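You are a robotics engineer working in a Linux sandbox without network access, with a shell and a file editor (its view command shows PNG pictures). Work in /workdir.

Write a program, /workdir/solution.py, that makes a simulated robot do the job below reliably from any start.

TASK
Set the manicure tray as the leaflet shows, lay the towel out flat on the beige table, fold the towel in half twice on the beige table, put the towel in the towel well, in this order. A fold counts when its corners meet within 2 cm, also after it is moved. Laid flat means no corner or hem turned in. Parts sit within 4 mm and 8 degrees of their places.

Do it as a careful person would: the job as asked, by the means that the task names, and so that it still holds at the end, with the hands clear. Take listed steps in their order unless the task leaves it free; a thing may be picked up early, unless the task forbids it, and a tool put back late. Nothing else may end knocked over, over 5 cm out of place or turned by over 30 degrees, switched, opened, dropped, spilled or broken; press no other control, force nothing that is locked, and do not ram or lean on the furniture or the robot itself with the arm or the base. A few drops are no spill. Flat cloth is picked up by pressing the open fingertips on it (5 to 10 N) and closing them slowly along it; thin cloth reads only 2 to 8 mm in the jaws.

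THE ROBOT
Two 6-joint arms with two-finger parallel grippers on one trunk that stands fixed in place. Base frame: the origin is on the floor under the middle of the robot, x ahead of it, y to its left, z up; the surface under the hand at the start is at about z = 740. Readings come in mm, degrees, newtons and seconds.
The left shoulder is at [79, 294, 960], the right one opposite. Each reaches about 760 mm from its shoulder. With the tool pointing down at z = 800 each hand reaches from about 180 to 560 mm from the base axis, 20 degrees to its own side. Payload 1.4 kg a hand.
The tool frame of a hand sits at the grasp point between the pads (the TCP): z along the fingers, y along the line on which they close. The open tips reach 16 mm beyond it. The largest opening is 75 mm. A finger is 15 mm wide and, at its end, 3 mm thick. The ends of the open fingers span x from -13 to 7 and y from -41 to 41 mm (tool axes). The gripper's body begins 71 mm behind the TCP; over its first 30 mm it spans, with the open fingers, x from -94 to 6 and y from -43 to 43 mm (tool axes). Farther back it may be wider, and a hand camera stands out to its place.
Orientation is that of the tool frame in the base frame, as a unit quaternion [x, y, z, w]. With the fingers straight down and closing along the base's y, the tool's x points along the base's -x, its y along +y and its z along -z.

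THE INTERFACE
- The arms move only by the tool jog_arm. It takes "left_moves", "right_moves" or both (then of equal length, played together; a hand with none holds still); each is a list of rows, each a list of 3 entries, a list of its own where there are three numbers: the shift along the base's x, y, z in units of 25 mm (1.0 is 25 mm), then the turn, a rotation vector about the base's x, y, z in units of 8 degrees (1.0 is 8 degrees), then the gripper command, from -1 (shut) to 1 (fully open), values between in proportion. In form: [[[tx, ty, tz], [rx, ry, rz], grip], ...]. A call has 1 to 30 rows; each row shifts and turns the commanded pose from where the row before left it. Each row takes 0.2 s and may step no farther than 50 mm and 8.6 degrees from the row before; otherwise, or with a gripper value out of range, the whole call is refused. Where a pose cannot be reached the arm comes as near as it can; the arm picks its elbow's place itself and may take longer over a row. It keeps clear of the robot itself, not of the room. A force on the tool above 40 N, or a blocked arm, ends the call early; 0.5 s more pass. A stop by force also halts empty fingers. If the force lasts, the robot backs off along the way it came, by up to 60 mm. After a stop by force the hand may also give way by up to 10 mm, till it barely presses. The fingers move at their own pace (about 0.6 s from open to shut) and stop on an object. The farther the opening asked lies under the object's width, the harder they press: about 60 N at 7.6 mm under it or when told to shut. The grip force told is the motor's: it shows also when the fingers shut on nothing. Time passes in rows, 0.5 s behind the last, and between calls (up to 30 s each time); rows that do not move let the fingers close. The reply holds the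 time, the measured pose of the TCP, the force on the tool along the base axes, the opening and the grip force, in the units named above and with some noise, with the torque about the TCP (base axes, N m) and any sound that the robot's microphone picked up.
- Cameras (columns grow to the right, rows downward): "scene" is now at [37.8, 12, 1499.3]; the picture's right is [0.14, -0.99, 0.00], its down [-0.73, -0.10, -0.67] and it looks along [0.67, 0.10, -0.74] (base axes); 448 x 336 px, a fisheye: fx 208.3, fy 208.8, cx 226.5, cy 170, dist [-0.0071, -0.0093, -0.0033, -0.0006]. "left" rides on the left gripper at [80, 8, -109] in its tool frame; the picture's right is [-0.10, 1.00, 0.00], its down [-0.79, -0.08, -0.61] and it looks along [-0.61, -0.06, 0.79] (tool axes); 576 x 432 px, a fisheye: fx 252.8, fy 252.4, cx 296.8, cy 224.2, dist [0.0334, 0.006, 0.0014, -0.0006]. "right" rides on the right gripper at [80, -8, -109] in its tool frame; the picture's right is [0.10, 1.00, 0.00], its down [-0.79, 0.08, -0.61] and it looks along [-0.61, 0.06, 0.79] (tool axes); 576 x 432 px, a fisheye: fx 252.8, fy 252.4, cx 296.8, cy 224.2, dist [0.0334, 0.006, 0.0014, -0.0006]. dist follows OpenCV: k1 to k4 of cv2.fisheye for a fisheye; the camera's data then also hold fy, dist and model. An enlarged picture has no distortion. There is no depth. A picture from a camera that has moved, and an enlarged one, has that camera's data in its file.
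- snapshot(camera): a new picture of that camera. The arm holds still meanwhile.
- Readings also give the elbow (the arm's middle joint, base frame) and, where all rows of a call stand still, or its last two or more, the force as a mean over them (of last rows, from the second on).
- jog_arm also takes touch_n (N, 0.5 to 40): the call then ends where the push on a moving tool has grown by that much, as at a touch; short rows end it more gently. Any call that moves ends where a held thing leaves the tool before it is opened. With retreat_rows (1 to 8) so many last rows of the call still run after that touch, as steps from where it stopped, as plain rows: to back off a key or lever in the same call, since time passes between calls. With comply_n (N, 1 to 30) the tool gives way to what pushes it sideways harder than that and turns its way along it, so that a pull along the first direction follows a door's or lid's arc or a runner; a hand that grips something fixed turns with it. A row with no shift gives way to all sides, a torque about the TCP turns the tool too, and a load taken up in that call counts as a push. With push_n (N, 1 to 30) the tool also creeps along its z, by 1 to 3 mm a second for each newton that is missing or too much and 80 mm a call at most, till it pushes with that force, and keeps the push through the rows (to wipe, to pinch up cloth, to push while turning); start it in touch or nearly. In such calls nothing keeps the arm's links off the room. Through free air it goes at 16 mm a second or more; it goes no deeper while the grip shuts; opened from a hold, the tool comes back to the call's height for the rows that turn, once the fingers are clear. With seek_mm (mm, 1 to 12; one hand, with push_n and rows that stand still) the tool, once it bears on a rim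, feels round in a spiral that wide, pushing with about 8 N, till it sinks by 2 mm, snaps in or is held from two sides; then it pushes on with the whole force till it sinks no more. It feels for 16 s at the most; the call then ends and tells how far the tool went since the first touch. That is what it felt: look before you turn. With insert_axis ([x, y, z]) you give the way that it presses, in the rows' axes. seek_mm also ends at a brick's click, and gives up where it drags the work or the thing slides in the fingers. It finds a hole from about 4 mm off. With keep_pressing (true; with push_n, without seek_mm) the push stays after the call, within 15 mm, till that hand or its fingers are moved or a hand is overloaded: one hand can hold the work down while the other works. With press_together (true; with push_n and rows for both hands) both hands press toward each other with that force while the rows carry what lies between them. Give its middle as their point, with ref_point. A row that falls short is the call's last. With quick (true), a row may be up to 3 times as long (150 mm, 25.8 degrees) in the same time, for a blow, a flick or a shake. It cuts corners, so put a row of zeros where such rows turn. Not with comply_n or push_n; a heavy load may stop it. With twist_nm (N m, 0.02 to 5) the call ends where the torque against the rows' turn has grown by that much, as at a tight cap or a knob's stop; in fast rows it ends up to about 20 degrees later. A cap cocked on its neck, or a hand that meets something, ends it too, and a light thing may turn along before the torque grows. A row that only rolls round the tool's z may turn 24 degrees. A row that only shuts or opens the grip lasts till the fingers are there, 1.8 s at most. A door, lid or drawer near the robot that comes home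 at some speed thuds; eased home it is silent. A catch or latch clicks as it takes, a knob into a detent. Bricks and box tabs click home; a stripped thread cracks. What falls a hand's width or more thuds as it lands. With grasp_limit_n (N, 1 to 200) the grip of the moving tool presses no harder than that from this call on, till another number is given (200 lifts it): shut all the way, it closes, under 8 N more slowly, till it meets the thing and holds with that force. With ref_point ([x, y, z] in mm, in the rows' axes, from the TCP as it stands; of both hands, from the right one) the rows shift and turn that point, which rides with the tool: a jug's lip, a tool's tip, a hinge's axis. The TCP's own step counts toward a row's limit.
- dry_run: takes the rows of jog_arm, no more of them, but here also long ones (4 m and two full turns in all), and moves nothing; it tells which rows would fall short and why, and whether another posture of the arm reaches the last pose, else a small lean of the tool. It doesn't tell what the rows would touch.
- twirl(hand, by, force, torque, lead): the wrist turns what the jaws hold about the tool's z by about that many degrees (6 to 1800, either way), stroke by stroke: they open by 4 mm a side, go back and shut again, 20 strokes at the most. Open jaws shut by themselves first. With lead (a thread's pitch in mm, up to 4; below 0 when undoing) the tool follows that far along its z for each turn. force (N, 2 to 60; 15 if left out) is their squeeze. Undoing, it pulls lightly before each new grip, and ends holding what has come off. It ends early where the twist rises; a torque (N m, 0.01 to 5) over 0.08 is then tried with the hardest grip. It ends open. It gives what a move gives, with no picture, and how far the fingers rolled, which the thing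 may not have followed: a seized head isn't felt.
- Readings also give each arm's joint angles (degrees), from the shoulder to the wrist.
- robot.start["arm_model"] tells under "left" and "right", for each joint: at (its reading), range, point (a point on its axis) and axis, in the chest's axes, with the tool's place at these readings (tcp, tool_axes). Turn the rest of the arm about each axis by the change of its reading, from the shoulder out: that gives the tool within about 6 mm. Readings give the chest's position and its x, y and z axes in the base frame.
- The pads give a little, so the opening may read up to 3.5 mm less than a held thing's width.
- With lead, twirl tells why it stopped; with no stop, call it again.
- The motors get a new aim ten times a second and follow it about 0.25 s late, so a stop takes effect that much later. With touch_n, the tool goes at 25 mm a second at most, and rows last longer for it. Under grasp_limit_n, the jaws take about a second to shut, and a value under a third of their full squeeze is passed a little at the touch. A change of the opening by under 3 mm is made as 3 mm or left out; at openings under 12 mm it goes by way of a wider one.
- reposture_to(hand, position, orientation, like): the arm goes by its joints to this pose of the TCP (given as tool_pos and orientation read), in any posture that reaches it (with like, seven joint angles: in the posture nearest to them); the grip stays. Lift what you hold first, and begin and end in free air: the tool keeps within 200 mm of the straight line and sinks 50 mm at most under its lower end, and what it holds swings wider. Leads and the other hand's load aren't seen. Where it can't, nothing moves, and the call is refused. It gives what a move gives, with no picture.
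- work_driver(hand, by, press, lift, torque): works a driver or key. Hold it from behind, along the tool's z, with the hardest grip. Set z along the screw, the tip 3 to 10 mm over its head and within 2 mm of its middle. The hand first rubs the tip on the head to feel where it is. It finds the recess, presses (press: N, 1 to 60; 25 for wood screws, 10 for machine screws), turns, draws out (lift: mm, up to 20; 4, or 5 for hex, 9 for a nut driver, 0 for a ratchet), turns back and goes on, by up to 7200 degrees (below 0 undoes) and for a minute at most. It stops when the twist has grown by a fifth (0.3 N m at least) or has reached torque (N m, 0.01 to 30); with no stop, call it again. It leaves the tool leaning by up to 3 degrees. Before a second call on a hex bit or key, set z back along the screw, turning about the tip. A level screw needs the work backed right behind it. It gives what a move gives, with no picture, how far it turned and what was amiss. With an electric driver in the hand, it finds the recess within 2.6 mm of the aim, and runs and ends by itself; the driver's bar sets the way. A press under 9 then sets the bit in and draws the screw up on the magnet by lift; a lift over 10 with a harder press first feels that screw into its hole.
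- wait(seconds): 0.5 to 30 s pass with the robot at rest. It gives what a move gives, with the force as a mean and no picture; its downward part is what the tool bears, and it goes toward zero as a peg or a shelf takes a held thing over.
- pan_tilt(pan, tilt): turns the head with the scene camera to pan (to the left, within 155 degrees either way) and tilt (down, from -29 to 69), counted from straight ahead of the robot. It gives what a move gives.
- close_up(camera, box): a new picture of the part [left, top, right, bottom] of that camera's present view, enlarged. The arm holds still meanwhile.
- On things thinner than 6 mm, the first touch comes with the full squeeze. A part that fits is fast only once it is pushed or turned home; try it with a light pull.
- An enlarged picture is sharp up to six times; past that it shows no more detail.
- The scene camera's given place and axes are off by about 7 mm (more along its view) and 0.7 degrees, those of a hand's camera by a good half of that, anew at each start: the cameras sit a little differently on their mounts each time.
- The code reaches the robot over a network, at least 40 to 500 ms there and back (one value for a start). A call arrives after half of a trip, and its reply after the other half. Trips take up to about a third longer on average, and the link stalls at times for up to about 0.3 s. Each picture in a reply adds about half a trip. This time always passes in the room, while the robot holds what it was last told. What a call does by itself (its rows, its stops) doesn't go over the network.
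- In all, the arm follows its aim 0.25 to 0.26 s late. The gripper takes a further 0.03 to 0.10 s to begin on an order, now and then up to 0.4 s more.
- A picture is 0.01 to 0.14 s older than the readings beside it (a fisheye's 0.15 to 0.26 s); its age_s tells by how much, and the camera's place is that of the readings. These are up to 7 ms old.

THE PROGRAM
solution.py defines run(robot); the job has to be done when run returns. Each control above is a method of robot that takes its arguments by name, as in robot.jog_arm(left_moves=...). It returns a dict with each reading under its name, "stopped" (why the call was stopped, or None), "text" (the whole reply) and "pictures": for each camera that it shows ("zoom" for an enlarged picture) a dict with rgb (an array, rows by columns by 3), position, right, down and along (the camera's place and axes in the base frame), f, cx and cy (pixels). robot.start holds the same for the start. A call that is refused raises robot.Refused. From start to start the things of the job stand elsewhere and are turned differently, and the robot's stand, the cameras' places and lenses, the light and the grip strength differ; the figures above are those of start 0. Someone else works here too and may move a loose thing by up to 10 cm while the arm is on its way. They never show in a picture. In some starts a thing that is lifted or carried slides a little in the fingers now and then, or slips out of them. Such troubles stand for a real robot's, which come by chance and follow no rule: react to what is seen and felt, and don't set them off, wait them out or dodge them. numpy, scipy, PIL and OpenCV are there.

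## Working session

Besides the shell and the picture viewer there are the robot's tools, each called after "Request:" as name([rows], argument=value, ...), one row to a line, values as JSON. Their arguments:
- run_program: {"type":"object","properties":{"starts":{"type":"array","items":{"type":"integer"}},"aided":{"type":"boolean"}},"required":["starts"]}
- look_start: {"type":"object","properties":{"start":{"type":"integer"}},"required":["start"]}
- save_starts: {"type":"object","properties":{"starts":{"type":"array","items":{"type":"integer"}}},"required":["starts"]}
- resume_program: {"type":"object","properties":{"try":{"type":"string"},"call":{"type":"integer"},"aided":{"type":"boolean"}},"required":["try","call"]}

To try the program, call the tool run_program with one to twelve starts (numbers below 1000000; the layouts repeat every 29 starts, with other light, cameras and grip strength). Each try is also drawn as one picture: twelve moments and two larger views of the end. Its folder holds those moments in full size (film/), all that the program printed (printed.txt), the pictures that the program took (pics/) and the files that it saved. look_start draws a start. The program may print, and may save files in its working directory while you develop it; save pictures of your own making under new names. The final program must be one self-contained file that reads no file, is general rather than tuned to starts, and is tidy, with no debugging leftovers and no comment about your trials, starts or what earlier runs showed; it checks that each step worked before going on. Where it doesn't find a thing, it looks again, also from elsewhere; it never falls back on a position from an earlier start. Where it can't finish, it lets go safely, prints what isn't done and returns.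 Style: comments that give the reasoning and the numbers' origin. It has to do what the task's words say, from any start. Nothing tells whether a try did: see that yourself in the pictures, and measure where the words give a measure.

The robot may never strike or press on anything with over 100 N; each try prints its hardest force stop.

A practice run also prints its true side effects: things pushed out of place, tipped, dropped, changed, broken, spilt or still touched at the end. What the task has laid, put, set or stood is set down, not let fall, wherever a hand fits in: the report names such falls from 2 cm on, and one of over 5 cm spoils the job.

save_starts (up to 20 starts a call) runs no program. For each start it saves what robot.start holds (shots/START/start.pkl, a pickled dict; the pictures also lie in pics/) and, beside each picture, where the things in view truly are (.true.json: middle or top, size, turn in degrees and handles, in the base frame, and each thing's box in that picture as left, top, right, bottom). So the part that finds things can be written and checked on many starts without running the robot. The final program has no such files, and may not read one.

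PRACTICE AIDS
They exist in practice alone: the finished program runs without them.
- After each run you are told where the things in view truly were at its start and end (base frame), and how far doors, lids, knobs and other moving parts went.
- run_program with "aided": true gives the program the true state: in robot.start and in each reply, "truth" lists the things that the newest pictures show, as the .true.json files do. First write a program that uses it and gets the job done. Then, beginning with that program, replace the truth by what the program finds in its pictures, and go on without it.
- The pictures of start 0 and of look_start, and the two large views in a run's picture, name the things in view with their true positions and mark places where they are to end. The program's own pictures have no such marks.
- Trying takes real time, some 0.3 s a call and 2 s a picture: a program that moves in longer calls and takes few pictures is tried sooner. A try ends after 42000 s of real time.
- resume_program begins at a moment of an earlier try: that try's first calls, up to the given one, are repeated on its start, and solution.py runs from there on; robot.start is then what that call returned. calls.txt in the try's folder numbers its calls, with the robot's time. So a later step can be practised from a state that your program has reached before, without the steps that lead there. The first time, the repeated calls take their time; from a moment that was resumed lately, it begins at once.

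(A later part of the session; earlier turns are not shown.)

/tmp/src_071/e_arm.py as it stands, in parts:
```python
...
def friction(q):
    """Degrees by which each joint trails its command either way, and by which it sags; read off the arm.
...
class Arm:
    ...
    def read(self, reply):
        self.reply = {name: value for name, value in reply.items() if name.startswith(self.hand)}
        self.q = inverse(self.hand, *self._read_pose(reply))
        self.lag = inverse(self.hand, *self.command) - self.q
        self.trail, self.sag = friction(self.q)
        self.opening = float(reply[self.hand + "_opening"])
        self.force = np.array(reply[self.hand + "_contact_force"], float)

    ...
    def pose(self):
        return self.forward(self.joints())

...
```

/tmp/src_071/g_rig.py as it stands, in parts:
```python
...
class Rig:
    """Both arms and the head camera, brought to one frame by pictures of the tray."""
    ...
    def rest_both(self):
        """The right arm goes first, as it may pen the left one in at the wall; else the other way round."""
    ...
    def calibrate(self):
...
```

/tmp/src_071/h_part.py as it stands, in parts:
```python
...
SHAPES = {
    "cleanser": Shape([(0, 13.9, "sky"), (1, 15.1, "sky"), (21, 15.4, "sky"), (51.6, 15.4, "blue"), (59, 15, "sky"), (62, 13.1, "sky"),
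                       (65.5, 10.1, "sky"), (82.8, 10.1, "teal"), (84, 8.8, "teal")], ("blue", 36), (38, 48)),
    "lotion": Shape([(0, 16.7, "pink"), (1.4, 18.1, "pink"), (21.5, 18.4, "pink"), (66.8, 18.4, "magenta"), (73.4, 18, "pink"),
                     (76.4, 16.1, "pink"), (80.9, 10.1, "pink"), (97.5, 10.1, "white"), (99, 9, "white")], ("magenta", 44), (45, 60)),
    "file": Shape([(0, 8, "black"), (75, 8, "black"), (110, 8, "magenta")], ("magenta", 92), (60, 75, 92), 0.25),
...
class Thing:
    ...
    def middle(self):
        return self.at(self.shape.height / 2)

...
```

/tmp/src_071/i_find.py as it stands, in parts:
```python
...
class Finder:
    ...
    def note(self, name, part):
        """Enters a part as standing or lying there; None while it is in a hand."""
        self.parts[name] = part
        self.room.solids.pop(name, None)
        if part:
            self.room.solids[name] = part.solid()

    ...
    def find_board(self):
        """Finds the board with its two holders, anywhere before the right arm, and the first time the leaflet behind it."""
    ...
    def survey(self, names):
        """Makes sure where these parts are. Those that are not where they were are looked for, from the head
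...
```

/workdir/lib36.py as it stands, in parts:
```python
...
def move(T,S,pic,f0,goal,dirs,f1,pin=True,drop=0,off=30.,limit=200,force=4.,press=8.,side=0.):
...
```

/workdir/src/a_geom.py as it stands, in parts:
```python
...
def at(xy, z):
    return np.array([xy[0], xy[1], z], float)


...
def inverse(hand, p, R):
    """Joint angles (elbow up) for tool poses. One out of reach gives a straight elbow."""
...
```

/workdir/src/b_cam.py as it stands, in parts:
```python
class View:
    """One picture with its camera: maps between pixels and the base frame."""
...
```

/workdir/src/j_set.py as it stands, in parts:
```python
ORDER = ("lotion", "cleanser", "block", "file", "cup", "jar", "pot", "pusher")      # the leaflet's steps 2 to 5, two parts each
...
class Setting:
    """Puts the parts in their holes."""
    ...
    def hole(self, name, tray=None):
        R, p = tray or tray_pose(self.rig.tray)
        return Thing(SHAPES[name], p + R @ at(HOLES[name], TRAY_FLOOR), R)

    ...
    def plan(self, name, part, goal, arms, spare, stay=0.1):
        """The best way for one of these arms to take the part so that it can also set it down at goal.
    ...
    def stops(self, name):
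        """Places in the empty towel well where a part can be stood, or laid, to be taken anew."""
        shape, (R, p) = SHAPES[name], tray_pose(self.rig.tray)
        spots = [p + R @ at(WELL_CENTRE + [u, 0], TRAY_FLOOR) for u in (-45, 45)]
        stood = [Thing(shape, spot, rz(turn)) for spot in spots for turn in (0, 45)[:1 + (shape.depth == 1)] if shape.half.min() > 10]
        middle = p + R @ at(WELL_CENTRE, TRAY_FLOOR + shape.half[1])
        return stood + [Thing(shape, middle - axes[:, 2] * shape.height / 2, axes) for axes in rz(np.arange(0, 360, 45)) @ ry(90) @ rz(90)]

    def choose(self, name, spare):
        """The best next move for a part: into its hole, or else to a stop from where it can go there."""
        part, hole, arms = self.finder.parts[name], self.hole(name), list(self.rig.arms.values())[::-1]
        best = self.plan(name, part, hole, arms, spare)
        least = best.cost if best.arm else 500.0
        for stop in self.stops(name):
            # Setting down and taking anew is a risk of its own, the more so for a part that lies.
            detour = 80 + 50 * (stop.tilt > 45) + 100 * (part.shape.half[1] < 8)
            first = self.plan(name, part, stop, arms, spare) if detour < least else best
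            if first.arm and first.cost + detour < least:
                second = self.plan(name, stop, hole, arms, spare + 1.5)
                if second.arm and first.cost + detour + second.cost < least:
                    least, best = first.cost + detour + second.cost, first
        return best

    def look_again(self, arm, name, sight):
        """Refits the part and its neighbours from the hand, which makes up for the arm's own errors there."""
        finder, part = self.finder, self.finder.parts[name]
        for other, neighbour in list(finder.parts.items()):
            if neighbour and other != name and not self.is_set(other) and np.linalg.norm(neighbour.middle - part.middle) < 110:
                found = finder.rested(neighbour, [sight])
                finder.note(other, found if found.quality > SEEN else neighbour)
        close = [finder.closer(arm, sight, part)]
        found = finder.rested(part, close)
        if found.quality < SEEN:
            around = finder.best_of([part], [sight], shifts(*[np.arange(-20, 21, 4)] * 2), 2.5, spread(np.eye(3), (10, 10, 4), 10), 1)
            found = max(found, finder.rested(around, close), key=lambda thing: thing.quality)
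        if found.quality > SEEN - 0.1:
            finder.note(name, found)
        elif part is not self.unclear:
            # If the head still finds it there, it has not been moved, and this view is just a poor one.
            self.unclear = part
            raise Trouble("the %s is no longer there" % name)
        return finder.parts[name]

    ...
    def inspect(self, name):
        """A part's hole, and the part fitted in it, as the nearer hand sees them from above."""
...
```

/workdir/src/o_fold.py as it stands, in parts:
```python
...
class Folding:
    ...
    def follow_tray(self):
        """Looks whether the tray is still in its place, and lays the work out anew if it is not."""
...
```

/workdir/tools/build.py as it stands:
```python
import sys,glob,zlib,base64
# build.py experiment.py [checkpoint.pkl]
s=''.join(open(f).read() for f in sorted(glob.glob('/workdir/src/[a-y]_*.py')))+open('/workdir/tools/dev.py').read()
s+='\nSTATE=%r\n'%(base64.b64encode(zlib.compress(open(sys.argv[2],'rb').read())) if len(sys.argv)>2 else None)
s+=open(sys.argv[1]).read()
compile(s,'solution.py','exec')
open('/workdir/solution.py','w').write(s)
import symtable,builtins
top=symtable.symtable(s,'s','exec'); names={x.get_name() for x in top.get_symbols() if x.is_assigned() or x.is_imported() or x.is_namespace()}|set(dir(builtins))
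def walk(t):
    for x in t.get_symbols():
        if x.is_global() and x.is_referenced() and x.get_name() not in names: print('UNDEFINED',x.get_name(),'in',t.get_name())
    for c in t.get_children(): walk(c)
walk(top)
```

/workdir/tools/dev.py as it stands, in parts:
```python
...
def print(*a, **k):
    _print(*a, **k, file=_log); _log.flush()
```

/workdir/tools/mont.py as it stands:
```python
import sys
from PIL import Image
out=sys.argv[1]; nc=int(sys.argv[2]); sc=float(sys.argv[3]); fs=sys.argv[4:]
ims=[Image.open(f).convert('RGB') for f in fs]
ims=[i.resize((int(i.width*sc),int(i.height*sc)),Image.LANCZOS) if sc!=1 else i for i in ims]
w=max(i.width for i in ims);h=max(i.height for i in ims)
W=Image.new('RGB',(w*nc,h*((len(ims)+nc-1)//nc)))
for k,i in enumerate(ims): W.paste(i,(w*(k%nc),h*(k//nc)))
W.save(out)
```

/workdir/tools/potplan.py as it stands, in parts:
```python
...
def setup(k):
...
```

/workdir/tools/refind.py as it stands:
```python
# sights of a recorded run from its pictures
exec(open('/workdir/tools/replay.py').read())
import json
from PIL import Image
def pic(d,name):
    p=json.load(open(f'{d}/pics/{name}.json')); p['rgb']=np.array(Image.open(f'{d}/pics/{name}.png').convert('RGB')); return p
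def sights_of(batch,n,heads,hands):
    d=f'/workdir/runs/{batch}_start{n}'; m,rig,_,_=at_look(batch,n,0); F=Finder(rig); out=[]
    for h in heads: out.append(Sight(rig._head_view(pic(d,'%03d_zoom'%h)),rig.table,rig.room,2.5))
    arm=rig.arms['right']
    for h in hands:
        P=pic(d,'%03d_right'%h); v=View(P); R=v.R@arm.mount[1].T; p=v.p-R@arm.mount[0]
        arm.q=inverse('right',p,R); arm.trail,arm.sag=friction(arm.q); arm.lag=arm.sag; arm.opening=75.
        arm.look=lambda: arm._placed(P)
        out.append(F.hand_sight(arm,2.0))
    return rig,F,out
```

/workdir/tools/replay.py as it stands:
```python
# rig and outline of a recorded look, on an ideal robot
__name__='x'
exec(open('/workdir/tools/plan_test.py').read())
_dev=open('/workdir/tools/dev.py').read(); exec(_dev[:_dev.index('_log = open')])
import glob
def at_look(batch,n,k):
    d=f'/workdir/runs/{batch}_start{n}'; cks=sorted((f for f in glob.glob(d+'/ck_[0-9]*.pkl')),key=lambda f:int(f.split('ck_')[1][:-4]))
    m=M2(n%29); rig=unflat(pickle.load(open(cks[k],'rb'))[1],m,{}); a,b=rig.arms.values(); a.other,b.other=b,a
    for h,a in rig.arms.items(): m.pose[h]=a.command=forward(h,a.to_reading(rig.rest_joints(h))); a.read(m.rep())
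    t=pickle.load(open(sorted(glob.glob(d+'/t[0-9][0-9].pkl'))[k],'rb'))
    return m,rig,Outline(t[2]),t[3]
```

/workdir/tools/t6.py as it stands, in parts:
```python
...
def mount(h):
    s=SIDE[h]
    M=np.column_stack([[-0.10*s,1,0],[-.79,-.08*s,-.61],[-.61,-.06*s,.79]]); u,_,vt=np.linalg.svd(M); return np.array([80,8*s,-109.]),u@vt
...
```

```bash
cd /workdir && cat > /tmp/a.py <<'E'
import sys; sys.argv=sys.argv[:1]
exec(open('/workdir/tools/potplan.py').read())
m,rig,S,t=setup(0); arms=list(rig.arms.values())[::-1]; hole=S.hole('pot'); print(t.R[:,2],hole.p,SHAPES['pot'].grips)
for spare in (3,0.7,0):
    print('spare',spare,'direct',S.plan('pot',t,hole,arms,spare).cost)
    for st in S.stops('pot'):
        print('  ',st.middle.round(),st.R[:,2].round(1),'%.0f %.0f'%(S.plan('pot',t,st,arms,spare).cost,S.plan('pot',st,hole,arms,spare+1.5).cost))
E
python /tmp/a.py; sed -n 75,130p src/h_part.py
```

```text
[-1.   0.1 -0. ] [ 552.3 -100.5  746. ] (30,)
spare 3 direct 300.0
   [425. -17. 764.] [0. 0. 1.] 300 300
   [ 430. -107.  764.] [0. 0. 1.] 300 300
   [428. -62. 762.] [1. 0. 0.] 300 300
   [428. -62. 762.] [0.7 0.7 0. ] 300 300
   [428. -62. 762.] [0. 1. 0.] 64 300
   [428. -62. 762.] [-0.7  0.7  0. ] 55 300
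   [428. -62. 762.] [-1.  0.  0.] 67 300
   [428. -62. 762.] [-0.7 -0.7  0. ] 300 300
   [428. -62. 762.] [-0. -1.  0.] 55 300
   [428. -62. 762.] [ 0.7 -0.7  0. ] 55 300
spare 0.7 direct 300.0
   [425. -17. 764.] [0. 0. 1.] 300 27
   [ 430. -107.  764.] [0. 0. 1.] 300 27
   [428. -62. 762.] [1. 0. 0.] 300 300
   [428. -62. 762.] [0.7 0.7 0. ] 300 300
   [428. -62. 762.] [0. 1. 0.] 64 300
   [428. -62. 762.] [-0.7  0.7  0. ] 55 88
   [428. -62. 762.] [-1.  0.  0.] 67 85
   [428. -62. 762.] [-0.7 -0.7  0. ] 300 85
   [428. -62. 762.] [-0. -1.  0.] 55 86
   [428. -62. 762.] [ 0.7 -0.7  0. ] 55 300
spare 0 direct 300.0
   [425. -17. 764.] [0. 0. 1.] 300 27
   [ 430. -107.  764.] [0. 0. 1.] 300 27
   [428. -62. 762.] [1. 0. 0.] 300 300
   [428. -62. 762.] [0.7 0.7 0. ] 300 300
   [428. -62. 762.] [0. 1. 0.] 64 300
   [428. -62. 762.] [-0.7  0.7  0. ] 55 88
   [428. -62. 762.] [-1.  0.  0.] 67 85
   [428. -62. 762.] [-0.7 -0.7  0. ] 97 85
   [428. -62. 762.] [-0. -1.  0.] 55 86
   [428. -62. 762.] [ 0.7 -0.7  0. ] 55 300
        columns = points, along, out / (size[:, None] + 1e-9), np.where(left, *(p[shown] for p in self.paints)), self.weights[shown, 0] * size
        return [column[free] for column in columns]


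def block_shape(depth):
    return Shape([(0, 11.3, "purple"), (1.2, 12.5, "purple"), (83.8, 12.5, "purple"), (85, 11.3, "purple")], ("purple", 42), (42, 56, 70), depth)


# Measured in close-ups. A key is the paint that a part is looked for by, and the height of that paint's middle.
SHAPES = {
    "cleanser": Shape([(0, 13.9, "sky"), (1, 15.1, "sky"), (21, 15.4, "sky"), (51.6, 15.4, "blue"), (59, 15, "sky"), (62, 13.1, "sky"),
                       (65.5, 10.1, "sky"), (82.8, 10.1, "teal"), (84, 8.8, "teal")], ("blue", 36), (38, 48)),
    "lotion": Shape([(0, 16.7, "pink"), (1.4, 18.1, "pink"), (21.5, 18.4, "pink"), (66.8, 18.4, "magenta"), (73.4, 18, "pink"),
                     (76.4, 16.1, "pink"), (80.9, 10.1, "pink"), (97.5, 10.1, "white"), (99, 9, "white")], ("magenta", 44), (45, 60)),
    "file": Shape([(0, 8, "black"), (75, 8, "black"), (110, 8, "magenta")], ("magenta", 92), (60, 75, 92), 0.25),
    "block": block_shape(1.0),
    "jar": Shape([(0, 18.7, "white"), (1.5, 20.3, "white"), (31.7, 20.6, "white"), (31.7, 21, "yellow"), (42.8, 21, "yellow"),
                  (44, 20.1, "yellow")], ("yellow", 41), (36,)),
    "cup": Shape([(0, 21.6, "teal"), (0.4, 22.6, "teal"), (41, 24.4, "teal"), (42, 22.9, "teal lip"), (40.9, 21.5, "teal lip")],
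                 ("teal", 32), (34,), gloss=4.0),
    "pusher": Shape([(0, 5, "red"), (2, 6.1, "red"), (68.4, 6.1, "red"), (78.6, 3.1, "red"), (78.6, 2.5, "red"), (100, 2.7, "white"),
                     (106.5, 4.2, "white"), (112, 2.5, "white")], ("red", 45), (45, 57)),
    "pot": Shape([(0, 13, "orange"), (0.5, 13.6, "orange"), (35.1, 15.5, "orange"), (36, 14.5, "orange lip"), (35, 13, "orange lip")],
                 ("orange", 22), (30,), gloss=4.0)}


class Sight:
    """A view in colours that don't depend on the light. Its camera may be off by doubt mm.

    fingers, (a view, a mask in it), tells where the gripper is in the way."""

    def __init__(self, view, table, room, doubt, fingers=None, shade=0.0):
        self.view, self.table, self.room, self.doubt, self.fingers, self.shade = view, table, room, doubt, fingers, shade
        self.image = cv2.GaussianBlur(log_colour(view.rgb), (0, 0), 0.7) - (table - TABLE_TINT).astype(np.float32)
        self.maps = {}

    def shows(self, points):
        """Which points are in the picture, and neither down in a hole nor behind the gripper."""
        shown = self.view.inside(self.view.project(points), 3) & (points[..., 2] > self.room.floor(points, 0.0) - 9)
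        return shown & (sample(self.fingers[1], self.fingers[0].project(points)) < 0.1) if self.fingers else shown

    def match(self, paint, points):
        """How much each of these points looks like the paint."""
        if paint not in self.maps:
            self.maps[paint] = cv2.GaussianBlur(likeness(self.image, np.float32(paint), self.shade), (0, 0), 1.0)
        return sample(self.maps[paint], self.view.project(points))

    def measure(self, thing, shift, reach):
        """Looks across each edge of the thing, reach mm either way, for a sharp step with its paint inside.

        Gives the edges, their ways out, by how many mm the step lies farther out, how clear it is, and weights."""
        points, along, out, paints, weights = thing.edges(self.view.p - shift)
        shown = self.shows(points + shift)
        if shown.sum() < 6:
            return np.zeros((0, 3)), np.zeros((0, 3)), np.zeros(0), np.zeros(0), np.zeros(0)
        points, along, out, paints, weights = (column[shown] for column in (points, along, out, paints, weights))
```

```bash
cd /workdir && cat src/g_rig.py; ls runs/071_start235/pics/*.png | sed 's/.*\///' | awk '$0<"170"' | tr '\n' ' '
```

```text
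HEAD_POSE = dict(pan=0, tilt=60)                # puts the table in the middle of the fisheye's picture


def tray_pose(place):
    """Axes and origin of the tray from its x, y and turn."""
    return rz(place[2]), np.array([place[0], place[1], TABLE_Z])


def fit_tray(view, place, filled=(), search=0.0, near=False):
    R, p = tray_pose(place)
    fit = TrayFit(view, view.R.T @ R, view.R.T @ (p - view.p), filled)
    return (fit.search(search) if search else fit).refine(doubt=2.0 if near else 30.0)


def tray_place(fit):
    """The x, y and turn of the tray that a fit stands for."""
    R, p = fit.view.R @ fit.R, fit.view.p + fit.view.R @ fit.t
    return np.array([p[0], p[1], math.degrees(math.atan2(R[1, 0], R[0, 0]))])


def commonest(pixels, like=None):
    """Log colour of the bare table: the commonest hue among these pixels, or that nearest to one known.

    The towel may show more of itself than the table does, so its purple (0.45 more blue than green) is passed over."""
    colours = log_colour(pixels)
    chroma = np.diff(colours)
    near = spatial.distance.cdist(chroma[::10], chroma) < 0.05
    likely = chroma[::10, 1] < 0.25 if like is None else np.linalg.norm(chroma[::10] - np.diff(like), axis=1) < 0.08
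    return np.median(colours[near[(near.sum(1) * likely).argmax()]], 0)


class Plan:
    """A picture redrawn from straight above, true for things at height z."""

    def __init__(self, view, low, high, z, mm=1.0):
        self.low, self.mm = np.array(low, float), mm
        x, y = np.meshgrid(np.arange(low[0], high[0], mm), np.arange(low[1], high[1], mm))
        self.xy = np.dstack([x, y])
        px = view.project(np.dstack([x, y, np.full_like(x, z)]))
        self.seen = view.inside(px)
        self.rgb = cv2.remap(view.rgb, px.astype(np.float32), None, cv2.INTER_LINEAR)

    def to_mm(self, px):
        return self.low + np.asarray(px, float) * self.mm

    def to_px(self, xy):
        return (np.asarray(xy, float)[..., :2] - self.low) / self.mm


class Rig:
    """Both arms and the head camera, brought to one frame by pictures of the tray."""

    def __init__(self, robot):
        self.robot = robot
        self.arms = {hand: Arm(robot, hand) for hand in SIDE}
        self.arms["left"].other, self.arms["right"].other = self.arms["right"], self.arms["left"]
        self.head_fix = np.zeros(3), np.eye(3)
        self.tray = self.wide = self.table = None
        self.room = Room(self.arms)
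        self.front = self.side = None

    def rest_joints(self, hand):
        """Raised and drawn back, where the arm hides nothing from the head camera."""
        return np.array([0.0, -45.0, 5.0, -35.0, 0.0, 0.0])

    def _head_view(self, pic):
        view = View(pic)
        view.p, view.R = view.p + view.R @ self.head_fix[0], view.R @ self.head_fix[1]
        return view

    def overview(self):
        self.wide = self._head_view(self.robot.snapshot(camera="scene")["pictures"]["scene"])
        return self.wide

    def close_view(self, points, border=4):
        box = box_around(self.wide, points, border, 74)
        return self._head_view(self.robot.close_up(camera="scene", box=box)["pictures"]["zoom"])

    def look_round(self, find):
        """What find() gives; if it fails, it is tried again with the head turned other ways."""
        try:
            return find()
        except Trouble:
            for pan, tilt in ((25, 50), (-25, 50)):
                self.robot.pan_tilt(pan=pan, tilt=tilt)
                try:
                    self.overview()
                    return find()
                except Trouble:
                    continue
                finally:
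                    self.robot.pan_tilt(**HEAD_POSE)
                    self.overview()
            return find()

    def table_colour(self):
        plan = Plan(self.wide, (270, -600), (600, 400), TABLE_Z, 6.0)
        colour = commonest(plan.rgb[plan.seen], self.table)
        self.table = colour if self.table is None else self.table
        return colour

    def tray_corners(self, place=None):
        R, p = tray_pose(self.tray if place is None else place)
        return np.array([[a * TRAY_HALF[0], b * TRAY_HALF[1], TRAY_TOP]
                         for a, b in ((-1, -1), (1, -1), (1, 1), (-1, 1))]) @ R.T + p

    def find_tray(self, filled=()):
        """Finds the tray anywhere on the table from the head; returns its fit."""
        self.overview()
        plan = Plan(self.wide, (150, -500), (800, 450), TABLE_Z + TRAY_TOP, 4.0)
        c = log_colour(plan.rgb) - self.table_colour()
        # Wood is 0.33 warmer than the table; everything else here is cooler or far redder.
        wood = (np.abs(warmth(c) - 0.42) < 0.25) & (np.abs(c[..., 0] - c[..., 1] - 0.15) < 0.2)
        wood = wood.astype(np.float32)
        grid = np.dstack(np.meshgrid(np.arange(-55, 56), np.arange(-55, 56))) * plan.mm
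        best = -1e9
        for turn in range(0, 180, 3):
            beyond = (np.abs(grid @ rz(turn)[:2, :2]) - TRAY_HALF).max(2)
            score = cv2.filter2D(wood, -1, (beyond < 0) - 1.0 * ((beyond > 4) & (beyond < 24)))
            if score.max() > best:
                best = score.max()
                place = np.r_[plan.to_mm(np.unravel_index(score.argmax(), score.shape)[::-1]), turn]
        view = self.close_view(self.tray_corners(place))
        fits = [fit_tray(view, place + [0, 0, flip + d], filled).refine((14, 9, 6, 4, 3, 2, 2))
                for flip in (0, 180) for d in (-3, 0, 3)]
        fit = max(fits, key=lambda f: f.count)
        if fit.share < 0.55 or fit.count < 180 - 11 * len(filled):
            raise Trouble("the tray is not in view")
        return fit

    def find_table(self):
        """Finds the table's front and left edges, and with them the wall and the window sill.

        The wall stands 15 mm behind the left edge; the sill juts out by 50 mm."""
        view = self.close_view(np.array([[150.0, 100.0, TABLE_Z], [150.0, 620.0, TABLE_Z], [750.0, 620.0, TABLE_Z]]))
        plan = Plan(view, (120, 120), (700, 660), TABLE_Z, 2.0)
        c = cv2.GaussianBlur(log_colour(plan.rgb), (0, 0), 0.8)
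        x, y = plan.xy[0, :, 0], plan.xy[:, 0, 1]
        # The grey wall is about 0.25 cooler than the table.
        cooler = np.median(warmth(c[:-8, x > 300]) - warmth(c[8:, x > 300]), 1) * (y[4:-4] > 340)
        if cooler.max() < 0.08:
            raise Trouble("the table's edge is not in view")
        self.side = float(y[4:-4][cooler > 0.9 * cooler.max()].mean()) - 4
        # In front, the table's rim is the last step from dark to light; beyond it only shadows vary.
        light = c[y < self.side - 20].mean(2)
        lighter = np.percentile(light[:, 6:] - light[:, :-6], 35, axis=0) * (x[3:-3] < 340)
        peaks = (lighter == ndimage.maximum_filter1d(lighter, 7)) & (lighter > min(0.15, 0.9 * lighter.max()))
        self.front = float(x[3:-3][peaks].max())
        self.room.solids["wall"] = upright_box([-600, self.side + 12, 0], [1500, self.side + 500, 2500])
        self.room.solids["sill"] = upright_box([-600, self.side - 38, 985], [self.front + 200, self.side + 500, 1035])

    def set_tray(self, place):
        self.tray = place
        R, p = tray_pose(place)
        self.room.solids["tray"] = Solid(p, R, np.r_[TRAY_HALF, TRAY_TOP])

    def survey_poses(self, hand):
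        """Varied poses, well above everything, from which the hand camera sees the tray."""
        rng, side, found = np.random.default_rng(0), SIDE[hand], []
        for _ in range(900):
            p = np.array([rng.uniform(230, 480), self.tray[1] + side * rng.uniform(-40, 260), rng.uniform(915, 960)])
            heading = math.degrees(math.atan2(p[1] - 300 * side, p[0] - 60))
            R = tool_R(heading, rng.uniform(-15, 30), rng.uniform(-20, 20)) @ rz(rng.uniform(-90, 90))
            mount_p, mount_R = self.arms[hand].mount
            eye = p + R @ mount_p
            seen = (self.tray_corners() - eye) @ R @ mount_R
            # In the camera's axes the gripper hides what lies below the picture's middle.
            across, down = np.degrees(np.arctan2(seen[:, :2], seen[:, 2:])).T
            if (joint_margin(inverse(hand, p, R)) > 6 and eye[2] > 960 and max(eye[1], p[1], (p - R @ TCP_FROM_WRIST)[1]) < 300 and np.abs(across).max() < 62
                    and down.min() > -52 and down.mean() < -8):
                found.append(inverse(hand, p, R))
        found = [q for q, gap in zip(found, self.room.gaps(self.arms[hand], found, 75.0) if found else ()) if gap > 35]
        if len(found) < 12:
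            raise Trouble("the tray cannot be seen from the %s hand" % hand)
        found, chosen = np.array(found), [0]
        scaled = found / found.std(0)
        while len(chosen) < 12:
            chosen.append(int(np.linalg.norm(scaled[:, None] - scaled[chosen], axis=2).min(1).argmax()))
        tour, left = [self.arms[hand].joints()], [found[i] for i in chosen]
        while left:
            tour.append(left.pop(int(np.argmin([np.linalg.norm(q - tour[-1]) for q in left]))))
        return tour[1:]

    def _solve(self, samples):
        """Least squares for the tray's place and both arms' corrections."""
        hands, n = list(SIDE), len(CORRECTION_START)

        def misfit(x):
            tray_R, tray_p = tray_pose(x[:3])
            out = [(x[:3] - self.tray) / [15.0, 15.0, 1.5]]
            fixes = {hand: x[3 + i * n:3 + (i + 1) * n] for i, hand in enumerate(hands)}
            feet = {hand: footing(hand, fixes[hand]) for hand in hands}
            out += [(fix - CORRECTION_START) / CORRECTION_SPREAD for fix in fixes.values()]
            for hand, q, lean, fit_R, fit_t in samples:
                p, R = forward(hand, corrected_joints(q, lean, fixes[hand]))
                foot_R, foot_t = feet[hand]
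                p, R = foot_R @ p + foot_t, foot_R @ R
                mount_p, mount_R = self.arms[hand].camera_in_tool(fixes[hand])
                seen_R = tray_R @ fit_R.T @ mount_R.T
                seen_p = tray_p - tray_R @ fit_R.T @ fit_t - seen_R @ mount_p
                # One picture tells the tool's pose to about 0.6 mm and 0.12 degrees.
                turn = seen_R @ R.T
                out += [(p - seen_p) / 0.6, np.degrees((turn - turn.T)[[2, 0, 1], [1, 2, 0]] / 2) / 0.12]
            return np.concatenate(out)

        start = np.concatenate([self.tray] + [self.arms[hand].fix for hand in hands])
        result = optimize.least_squares(misfit, start, loss="soft_l1", f_scale=2.0, max_nfev=25, x_scale="jac")
        self.tray = result.x[:3]
        for i, hand in enumerate(hands):
            self.arms[hand].set_fix(result.x[3 + i * n:3 + (i + 1) * n])

    def _fix_head(self, fit):
        """Shifts and turns the head camera on its mount so that it sees the tray where it is."""
        view = fit.view
        R, p = tray_pose(self.tray)
        given_R, given_t = view.R.T @ R, view.R.T @ (p - view.p)
        turn = rotvec(fit.R @ given_R.T)
        seen = np.r_[fit.t - rot(turn) @ given_t, turn]
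        # The mount is off by about 7 mm and 0.7 degrees; edges err together, hence the 0.1.
        prior = np.diag([1 / 7.0 ** 2] * 3 + [1 / 0.012 ** 2] * 3)
        d = np.linalg.solve(0.1 * fit.info + prior, 0.1 * fit.info @ seen)
        shift, turn = -rot(d[3:]).T @ d[:3], rot(d[3:]).T
        self.head_fix = self.head_fix[0] + self.head_fix[1] @ shift, self.head_fix[1] @ turn

    def go_rest(self, hand):
        arm = self.arms[hand]
        if np.abs(arm.joints() - self.rest_joints(hand)).max() > 5:
            self.room.travel(arm, self.rest_joints(hand), step=45.0)
            # The robot's record of the command creeps away from this one by some 0.03 mm a call.
            arm.resume(arm.reply)

    def rest_both(self):
        """The right arm goes first, as it may pen the left one in at the wall; else the other way round."""
        try:
            self.go_rest("right")
        except Trouble:
            self.go_rest("left")
            self.go_rest("right")
        self.go_rest("left")

    def calibrate(self):
        self.robot.pan_tilt(**HEAD_POSE)
        self.rest_both()
        for _ in range(3):
            before = self.tray = tray_place(self.look_round(self.find_tray))
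            samples = []
            for hand, arm in self.arms.items():
                for q in self.survey_poses(hand):
                    try:
                        self.room.travel(arm, q)
                    except Trouble:
                        continue
                    arm.jaws(75, rows=2)
                    fit = fit_tray(arm.look(), before, search=7.0)
                    if fit.share > 0.65 and fit.count > 170:
                        samples.append((hand, arm.q, arm.lean, fit.R, fit.t))
                self.go_rest(hand)
            fit = self.look_round(self.find_tray)
            moved = np.abs(wrap(tray_place(fit) - before)) > [3.0, 3.0, 0.7]
            enough = all(sum(s[0] == hand for s in samples) >= 6 for hand in SIDE)
            if enough and not moved.any():
                self._solve(samples)
                self._fix_head(fit)
                self.overview()
                self.set_tray(self.tray)
                return self.look_round(self.find_table)
        raise Trouble("the cameras could not be set against the tray")
000_left.png 000_right.png 000_scene.png 010_scene.png 011_zoom.png 016_left.png 021_left.png 025_left.png 030_left.png 035_left.png 040_left.png 045_left.png 049_left.png 054_left.png 059_left.png 066_left.png 070_left.png 080_right.png 085_right.png 090_right.png 095_right.png 099_right.png 104_right.png 109_right.png 113_right.png 118_right.png 122_right.png 127_right.png 132_right.png 136_scene.png 137_zoom.png 138_scene.png 139_zoom.png 143_scene.png 144_zoom.png 145_zoom.png 146_zoom.png 147_scene.png 148_zoom.png 149_zoom.png 150_zoom.png 151_zoom.png 155_right.png 160_right.png 164_right.png 169_right.png 
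```

```bash
cd /workdir && cat > tools/recal.py <<'E'
# rig of an unaided run from its pictures; m.seek(n) then serves recorded pictures in order
exec(open('/workdir/tools/refind.py').read())
class Tape(M2):
    def __init__(s,d,n):
        M2.__init__(s,n if os.path.exists(f'/workdir/shots/{n}') else n%29); s.d=d; s.names=sorted((os.path.basename(f)[:-4] for f in glob.glob(d+'/pics/*.png')),key=lambda x:int(x.split('_')[0])); s.seek(1)
    def seek(s,n): s.k=next(i for i,x in enumerate(s.names) if int(x.split('_')[0])>=n)
    def nxt(s,kind):
        while not s.names[s.k].endswith(kind): s.k+=1
        s.k+=1; return pic(s.d,s.names[s.k-1])
    def snapshot(s,camera):
        P=s.nxt(camera)
        if camera!='scene':
            arm=s.rig.arms[camera]; v=View(P); R=v.R@arm.mount[1].T; p=v.p-R@arm.mount[0]
            arm.q=inverse(camera,p,R); arm.trail,arm.sag=friction(arm.q); arm.lag=arm.sag; s.pose[camera]=arm.command=(p,R)
        return dict(pictures={camera:P})
    def close_up(s,camera,box): return dict(pictures={'zoom':s.nxt('zoom')})
def recal(batch,n):
    m=Tape(f'/workdir/runs/{batch}_start{n}',n); rig=m.rig=Rig(m); rig.calibrate(); return m,rig
E
cat > /tmp/a.py <<'E'
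exec(open('/workdir/tools/recal.py').read())
m,rig=recal('071',235); print(rig.tray,rig.front,rig.side,rig.arms['right'].fix[:6],m.names[m.k])
S=Setting(rig); m.seek(143); S.follow_tray(); S.finder.find_board()
for n in ORDER:
    if n!='pot': S.finder.note(n,S.hole(n)); S.sure.add(n)
for k in (601,624):
    m.seek(k); S.follow_tray(); S.finder.find_board(); S.finder.note('pot',None); print(S.finder.survey(['pot']),m.names[m.k],rig.tray)
    t=S.finder.parts['pot']; print(t.middle,t.R[:,2],t.tilt,t.quality)
    arms=list(rig.arms.values())[::-1]; hole=S.hole('pot'); rig.rest_both()
    for st in S.stops('pot'): print('  ',st.middle.round(),st.R[:,2].round(1),'%.0f %.0f'%(S.plan('pot',t,st,arms,.7).cost,S.plan('pot',st,hole,arms,2.2).cost))
E
time python /tmp/a.py
```

```text
[490.4 -57.3 -86.6] 274.0 462.0 [-1.3  0.5 -0.3  2.4 -1.7  1.8] 143_scene
[] 624_scene [490.4 -57.3 -86.6]
[ 259.5 -375.1  754.5] [-1.   0.1  0. ] 87.83733089246147 0.5450059346301637
   [426. -16. 764.] [0. 0. 1.] 300 43
   [ 431. -106.  764.] [0. 0. 1.] 300 42
   [428. -61. 762.] [1. 0. 0.] 300 300
   [428. -61. 762.] [0.7 0.7 0. ] 300 300
   [428. -61. 762.] [0. 1. 0.] 71 300
   [428. -61. 762.] [-0.7  0.7  0. ] 54 300
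   [428. -61. 762.] [-1.  0.  0.] 66 300
   [428. -61. 762.] [-0.7 -0.7  0. ] 300 300
   [428. -61. 762.] [-0. -1.  0.] 54 300
   [428. -61. 762.] [ 0.7 -0.7  0. ] 54 300
[] 647_scene [490.4 -57.3 -86.6]
[ 259.4 -374.7  754.6] [-1.   0.1  0. ] 87.9092678810554 0.5430767769911925
   [426. -16. 764.] [0. 0. 1.] 300 43
   [ 431. -106.  764.] [0. 0. 1.] 300 42
   [428. -61. 762.] [1. 0. 0.] 300 300
   [428. -61. 762.] [0.7 0.7 0. ] 300 300
   [428. -61. 762.] [0. 1. 0.] 70 300
   [428. -61. 762.] [-0.7  0.7  0. ] 53 300
   [428. -61. 762.] [-1.  0.  0.] 65 300
   [428. -61. 762.] [-0.7 -0.7  0. ] 300 300
   [428. -61. 762.] [-0. -1.  0.] 53 300
   [428. -61. 762.] [ 0.7 -0.7  0. ] 53 300
real	0m21.522s
user	0m22.533s
sys	0m0.478s
```

```bash
cd /workdir && cat /tmp/ed.py; python - <<'E'
exec(open('/tmp/ed.py').read())
s=open('src/j_set.py').read()
a=s.index('    def choose(self, name, spare):'); b=s.index('    def look_again(')
s=s[:a]+'''    def choose(self, name, spare):
        """The best next move for a part: into its hole, or else to a stop from where it can go there, if need be by way of being stood up."""
        part, hole, arms = self.finder.parts[name], self.hole(name), list(self.rig.arms.values())[::-1]
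        best, onward = self.plan(name, part, hole, arms, spare), [(hole, 0.0)]
        least = best.cost if best.arm else 600.0
        for stop in self.stops(name):
            # Setting down and taking anew is a risk of its own, the more so for a part that lies.
            detour = 80 + 50 * (stop.tilt > 45) + 100 * (part.shape.half[1] < 8)
            moves = [(self.plan(name, stop, goal, arms, spare + 1.5), cost) for goal, cost in onward if detour + cost < least]
            rest = detour + min((move.cost + cost for move, cost in moves if move.arm), default=np.inf)
            onward += [(stop, rest)] * (stop.tilt < 45)
            first = self.plan(name, part, stop, arms, spare) if rest < least else best
            if first.arm and first.cost + rest < least:
                least, best = first.cost + rest, first
        return best

'''+s[b:]
open('src/j_set.py','w').write(s)
E
python tools/build.py exp26.py >/dev/null; cat > /tmp/a.py <<'E'
exec(open('/workdir/tools/recal.py').read())
m,rig=recal('071',235)
S=Setting(rig); m.seek(143); S.follow_tray(); S.finder.find_board()
for n in ORDER:
    if n!='pot': S.finder.note(n,S.hole(n)); S.sure.add(n)
m.seek(601); S.follow_tray(); S.finder.find_board(); S.finder.note('pot',None); S.finder.survey(['pot']); rig.rest_both()
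for k in range(4):
    t0=time.time(); mv=next(x for x in (S.choose('pot',s) for s in (3,.7)) if x.arm); z=mv.part.R.T@mv.pose[1]
    print(mv.arm.hand,'cost %.0f lean %.0f goal %s %.0f'%(mv.cost,math.degrees(math.atan2(-z[2,0],-z[2,2])),mv.goal.middle,mv.goal.tilt),time.time()-t0)
    if np.linalg.norm(mv.goal.p-S.hole('pot').p)<1: break
    S.finder.note('pot',mv.goal)
E
python /tmp/a.py; ls runs/071_start232/pics/*.png | sed 's/.*\///' | sort -n | awk '$0+0>520' | tr '\n' ' '
```

```text
def sub(f,a,b,n=1):
    s=open(f).read(); assert a in s,(f,a[:60]); open(f,'w').write(s.replace(a,b) if n==0 else s.replace(a,b,n))
def cut(f,a,b,new):
    s=open(f).read(); i=s.index(a); j=s.index(b,i) if b else len(s); open(f,'w').write(s[:i]+new+s[j:])
right cost 54 lean -105 goal [428.5 -61.  761.5] 90 12.758868217468262
right cost 55 lean -45 goal [ 431.2 -105.9  764. ] 0 5.201550483703613
right cost 42 lean 42 goal [553.  -99.6 764. ] 0 0.26830267906188965
521_zoom.png 531_left.png 532_zoom.png 538_left.png 539_zoom.png 550_left.png 551_zoom.png 555_scene.png 556_zoom.png 557_zoom.png 558_scene.png 559_zoom.png 560_zoom.png 561_zoom.png 562_zoom.png 563_zoom.png 564_zoom.png 568_right.png 569_zoom.png 576_right.png 577_zoom.png 581_right.png 582_zoom.png 590_right.png 591_zoom.png 594_right.png 595_zoom.png 599_scene.png 600_zoom.png 601_zoom.png 602_scene.png 603_zoom.png 604_zoom.png 605_zoom.png 606_zoom.png 607_zoom.png 611_right.png 612_zoom.png 624_right.png 626_right.png 627_zoom.png 632_right.png 633_zoom.png 642_right.png 643_zoom.png 647_scene.png 648_zoom.png 649_zoom.png 653_right.png 654_zoom.png 677_right.png 678_zoom.png 700_right.png 701_zoom.png 720_right.png 721_zoom.png 744_right.png 745_zoom.png 749_scene.png 750_zoom.png 751_scene.png 752_zoom.png 755_scene.png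 766_scene.png 767_zoom.png 768_scene.png 769_zoom.png 772_scene.png 777_scene.png 797_scene.png 798_zoom.png 799_scene.png 800_zoom.png 803_scene.png 809_scene.png 837_scene.png 838_zoom.png 839_scene.png 840_zoom.png 843_scene.png 850_scene.png 860_scene.png 861_zoom.png 874_scene.png 875_zoom.png 876_scene.png 877_zoom.png 880_scene.png 891_scene.png 892_zoom.png 893_scene.png 894_zoom.png 897_scene.png 911_scene.png 912_zoom.png 913_scene.png 914_zoom.png 917_scene.png 934_scene.png 935_zoom.png 936_scene.png 937_zoom.png 940_scene.png 955_scene.png 956_zoom.png 957_scene.png 958_zoom.png 961_scene.png 967_scene.png 989_scene.png 990_zoom.png 991_scene.png 992_zoom.png 995_scene.png 1000_scene.png 1014_scene.png 1015_zoom.png 1016_scene.png 1017_zoom.png 1020_scene.png 1035_scene.png 1036_zoom.png 1037_scene.png 1038_zoom.png 1041_scene.png 1048_scene.png 1071_scene.png 1072_zoom.png 1073_scene.png 1074_zoom.png 1077_scene.png 1088_scene.png 1089_zoom.png 1090_scene.png 1091_zoom.png 1094_scene.png 1102_scene.png 1126_scene.png 1127_zoom.png 1128_scene.png 1129_zoom.png 1132_scene.png 1138_scene.png 1150_scene.png 1151_zoom.png 1164_scene.png 1165_zoom.png 1166_scene.png 1167_zoom.png 1170_scene.png 1181_scene.png 1182_zoom.png 1183_scene.png 1184_zoom.png 1187_scene.png 1201_scene.png 1202_zoom.png 1206_right.png 1207_zoom.png 1229_right.png 1230_zoom.png 1252_right.png 1253_zoom.png 1274_right.png 1275_zoom.png 1295_right.png 1296_zoom.png 1300_zoom.png 
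```

```bash
cd /workdir && cat > /tmp/a.py <<'E'
exec(open('/workdir/tools/recal.py').read())
m,rig=recal('071',232)
S=Setting(rig); m.seek(143); S.follow_tray(); S.finder.find_board()
for n in ORDER: S.finder.note(n,S.hole(n)); S.sure.add(n)
m.seek(647); S.follow_tray(); print(rig.tray)
for k in (653,677,700,720,744,1206,1229,1252,1274,1295):
    m.seek(k); hole,part=S.inspect('file')
    print(k,part and ((part.at(100)-hole.at(100))@hole.R,(part.p-hole.p)@hole.R,round(part.quality,2)),hole.p-S.hole('file').p,hole.R[:,1])
E
python /tmp/a.py; cd runs/071_start232/pics;  python /workdir/tools/mont.py /workdir/v/m.png 5 0.55 654_zoom.png 678_zoom.png 701_zoom.png 721_zoom.png 745_zoom.png 1207_zoom.png 1230_zoom.png 1253_zoom.png 1275_zoom.png 1296_zoom.png
```

```text
[423.4   4.5 -90.7]
653 (array([ 0.6, -6.2, -0.4]), array([-0.1,  1.3, -0.1]), np.float64(0.48)) [-1.2  3.3 -0. ] [ 1. -0. -0.]
677 (array([-2. , -1.2, -0.5]), array([ 0.1,  0. , -0.4]), np.float64(0.46)) [-0.8  2.  -0.4] [ 1. -0. -0.]
700 (array([-1.9,  6. , -0.5]), array([ 0. , -0.3, -0.3]), np.float64(0.53)) [-0.4  1.8 -0.6] [ 1. -0. -0.]
720 (array([ 0.5, -7.2, -0.5]), array([-0.1,  1.2, -0.2]), np.float64(0.47)) [-1.1  3.6 -0.1] [ 1. -0. -0.]
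744 (array([-2. ,  6.1, -0.5]), array([-0. , -0.3, -0.3]), np.float64(0.52)) [-0.4  1.6 -0.4] [ 1. -0. -0.]
1206 (array([-1.9,  5.9, -0.5]), array([ 0. , -0.3, -0.3]), np.float64(0.55)) [-0.2  1.8 -0.2] [ 1. -0. -0.]
1229 (array([ 0.5, -8.4, -0.6]), array([-0. ,  1.3, -0.1]), np.float64(0.5)) [-1.1  3.1  0. ] [ 1. -0. -0.]
1252 (array([ 0.6, -6.8, -0.4]), array([-0.1,  1.4, -0.1]), np.float64(0.5)) [-1.   3.4 -0.2] [ 1. -0. -0.]
1274 (array([-1.7,  6.7, -0.5]), array([-0.1, -0.3, -0.2]), np.float64(0.56)) [-1.   3.2 -0.2] [ 1. -0. -0.]
1295 (array([ 0.4, -8.3, -0.6]), array([-0. ,  1.2, -0.1]), np.float64(0.5)) [-0.4  2.2 -0.3] [ 1. -0. -0.]
```

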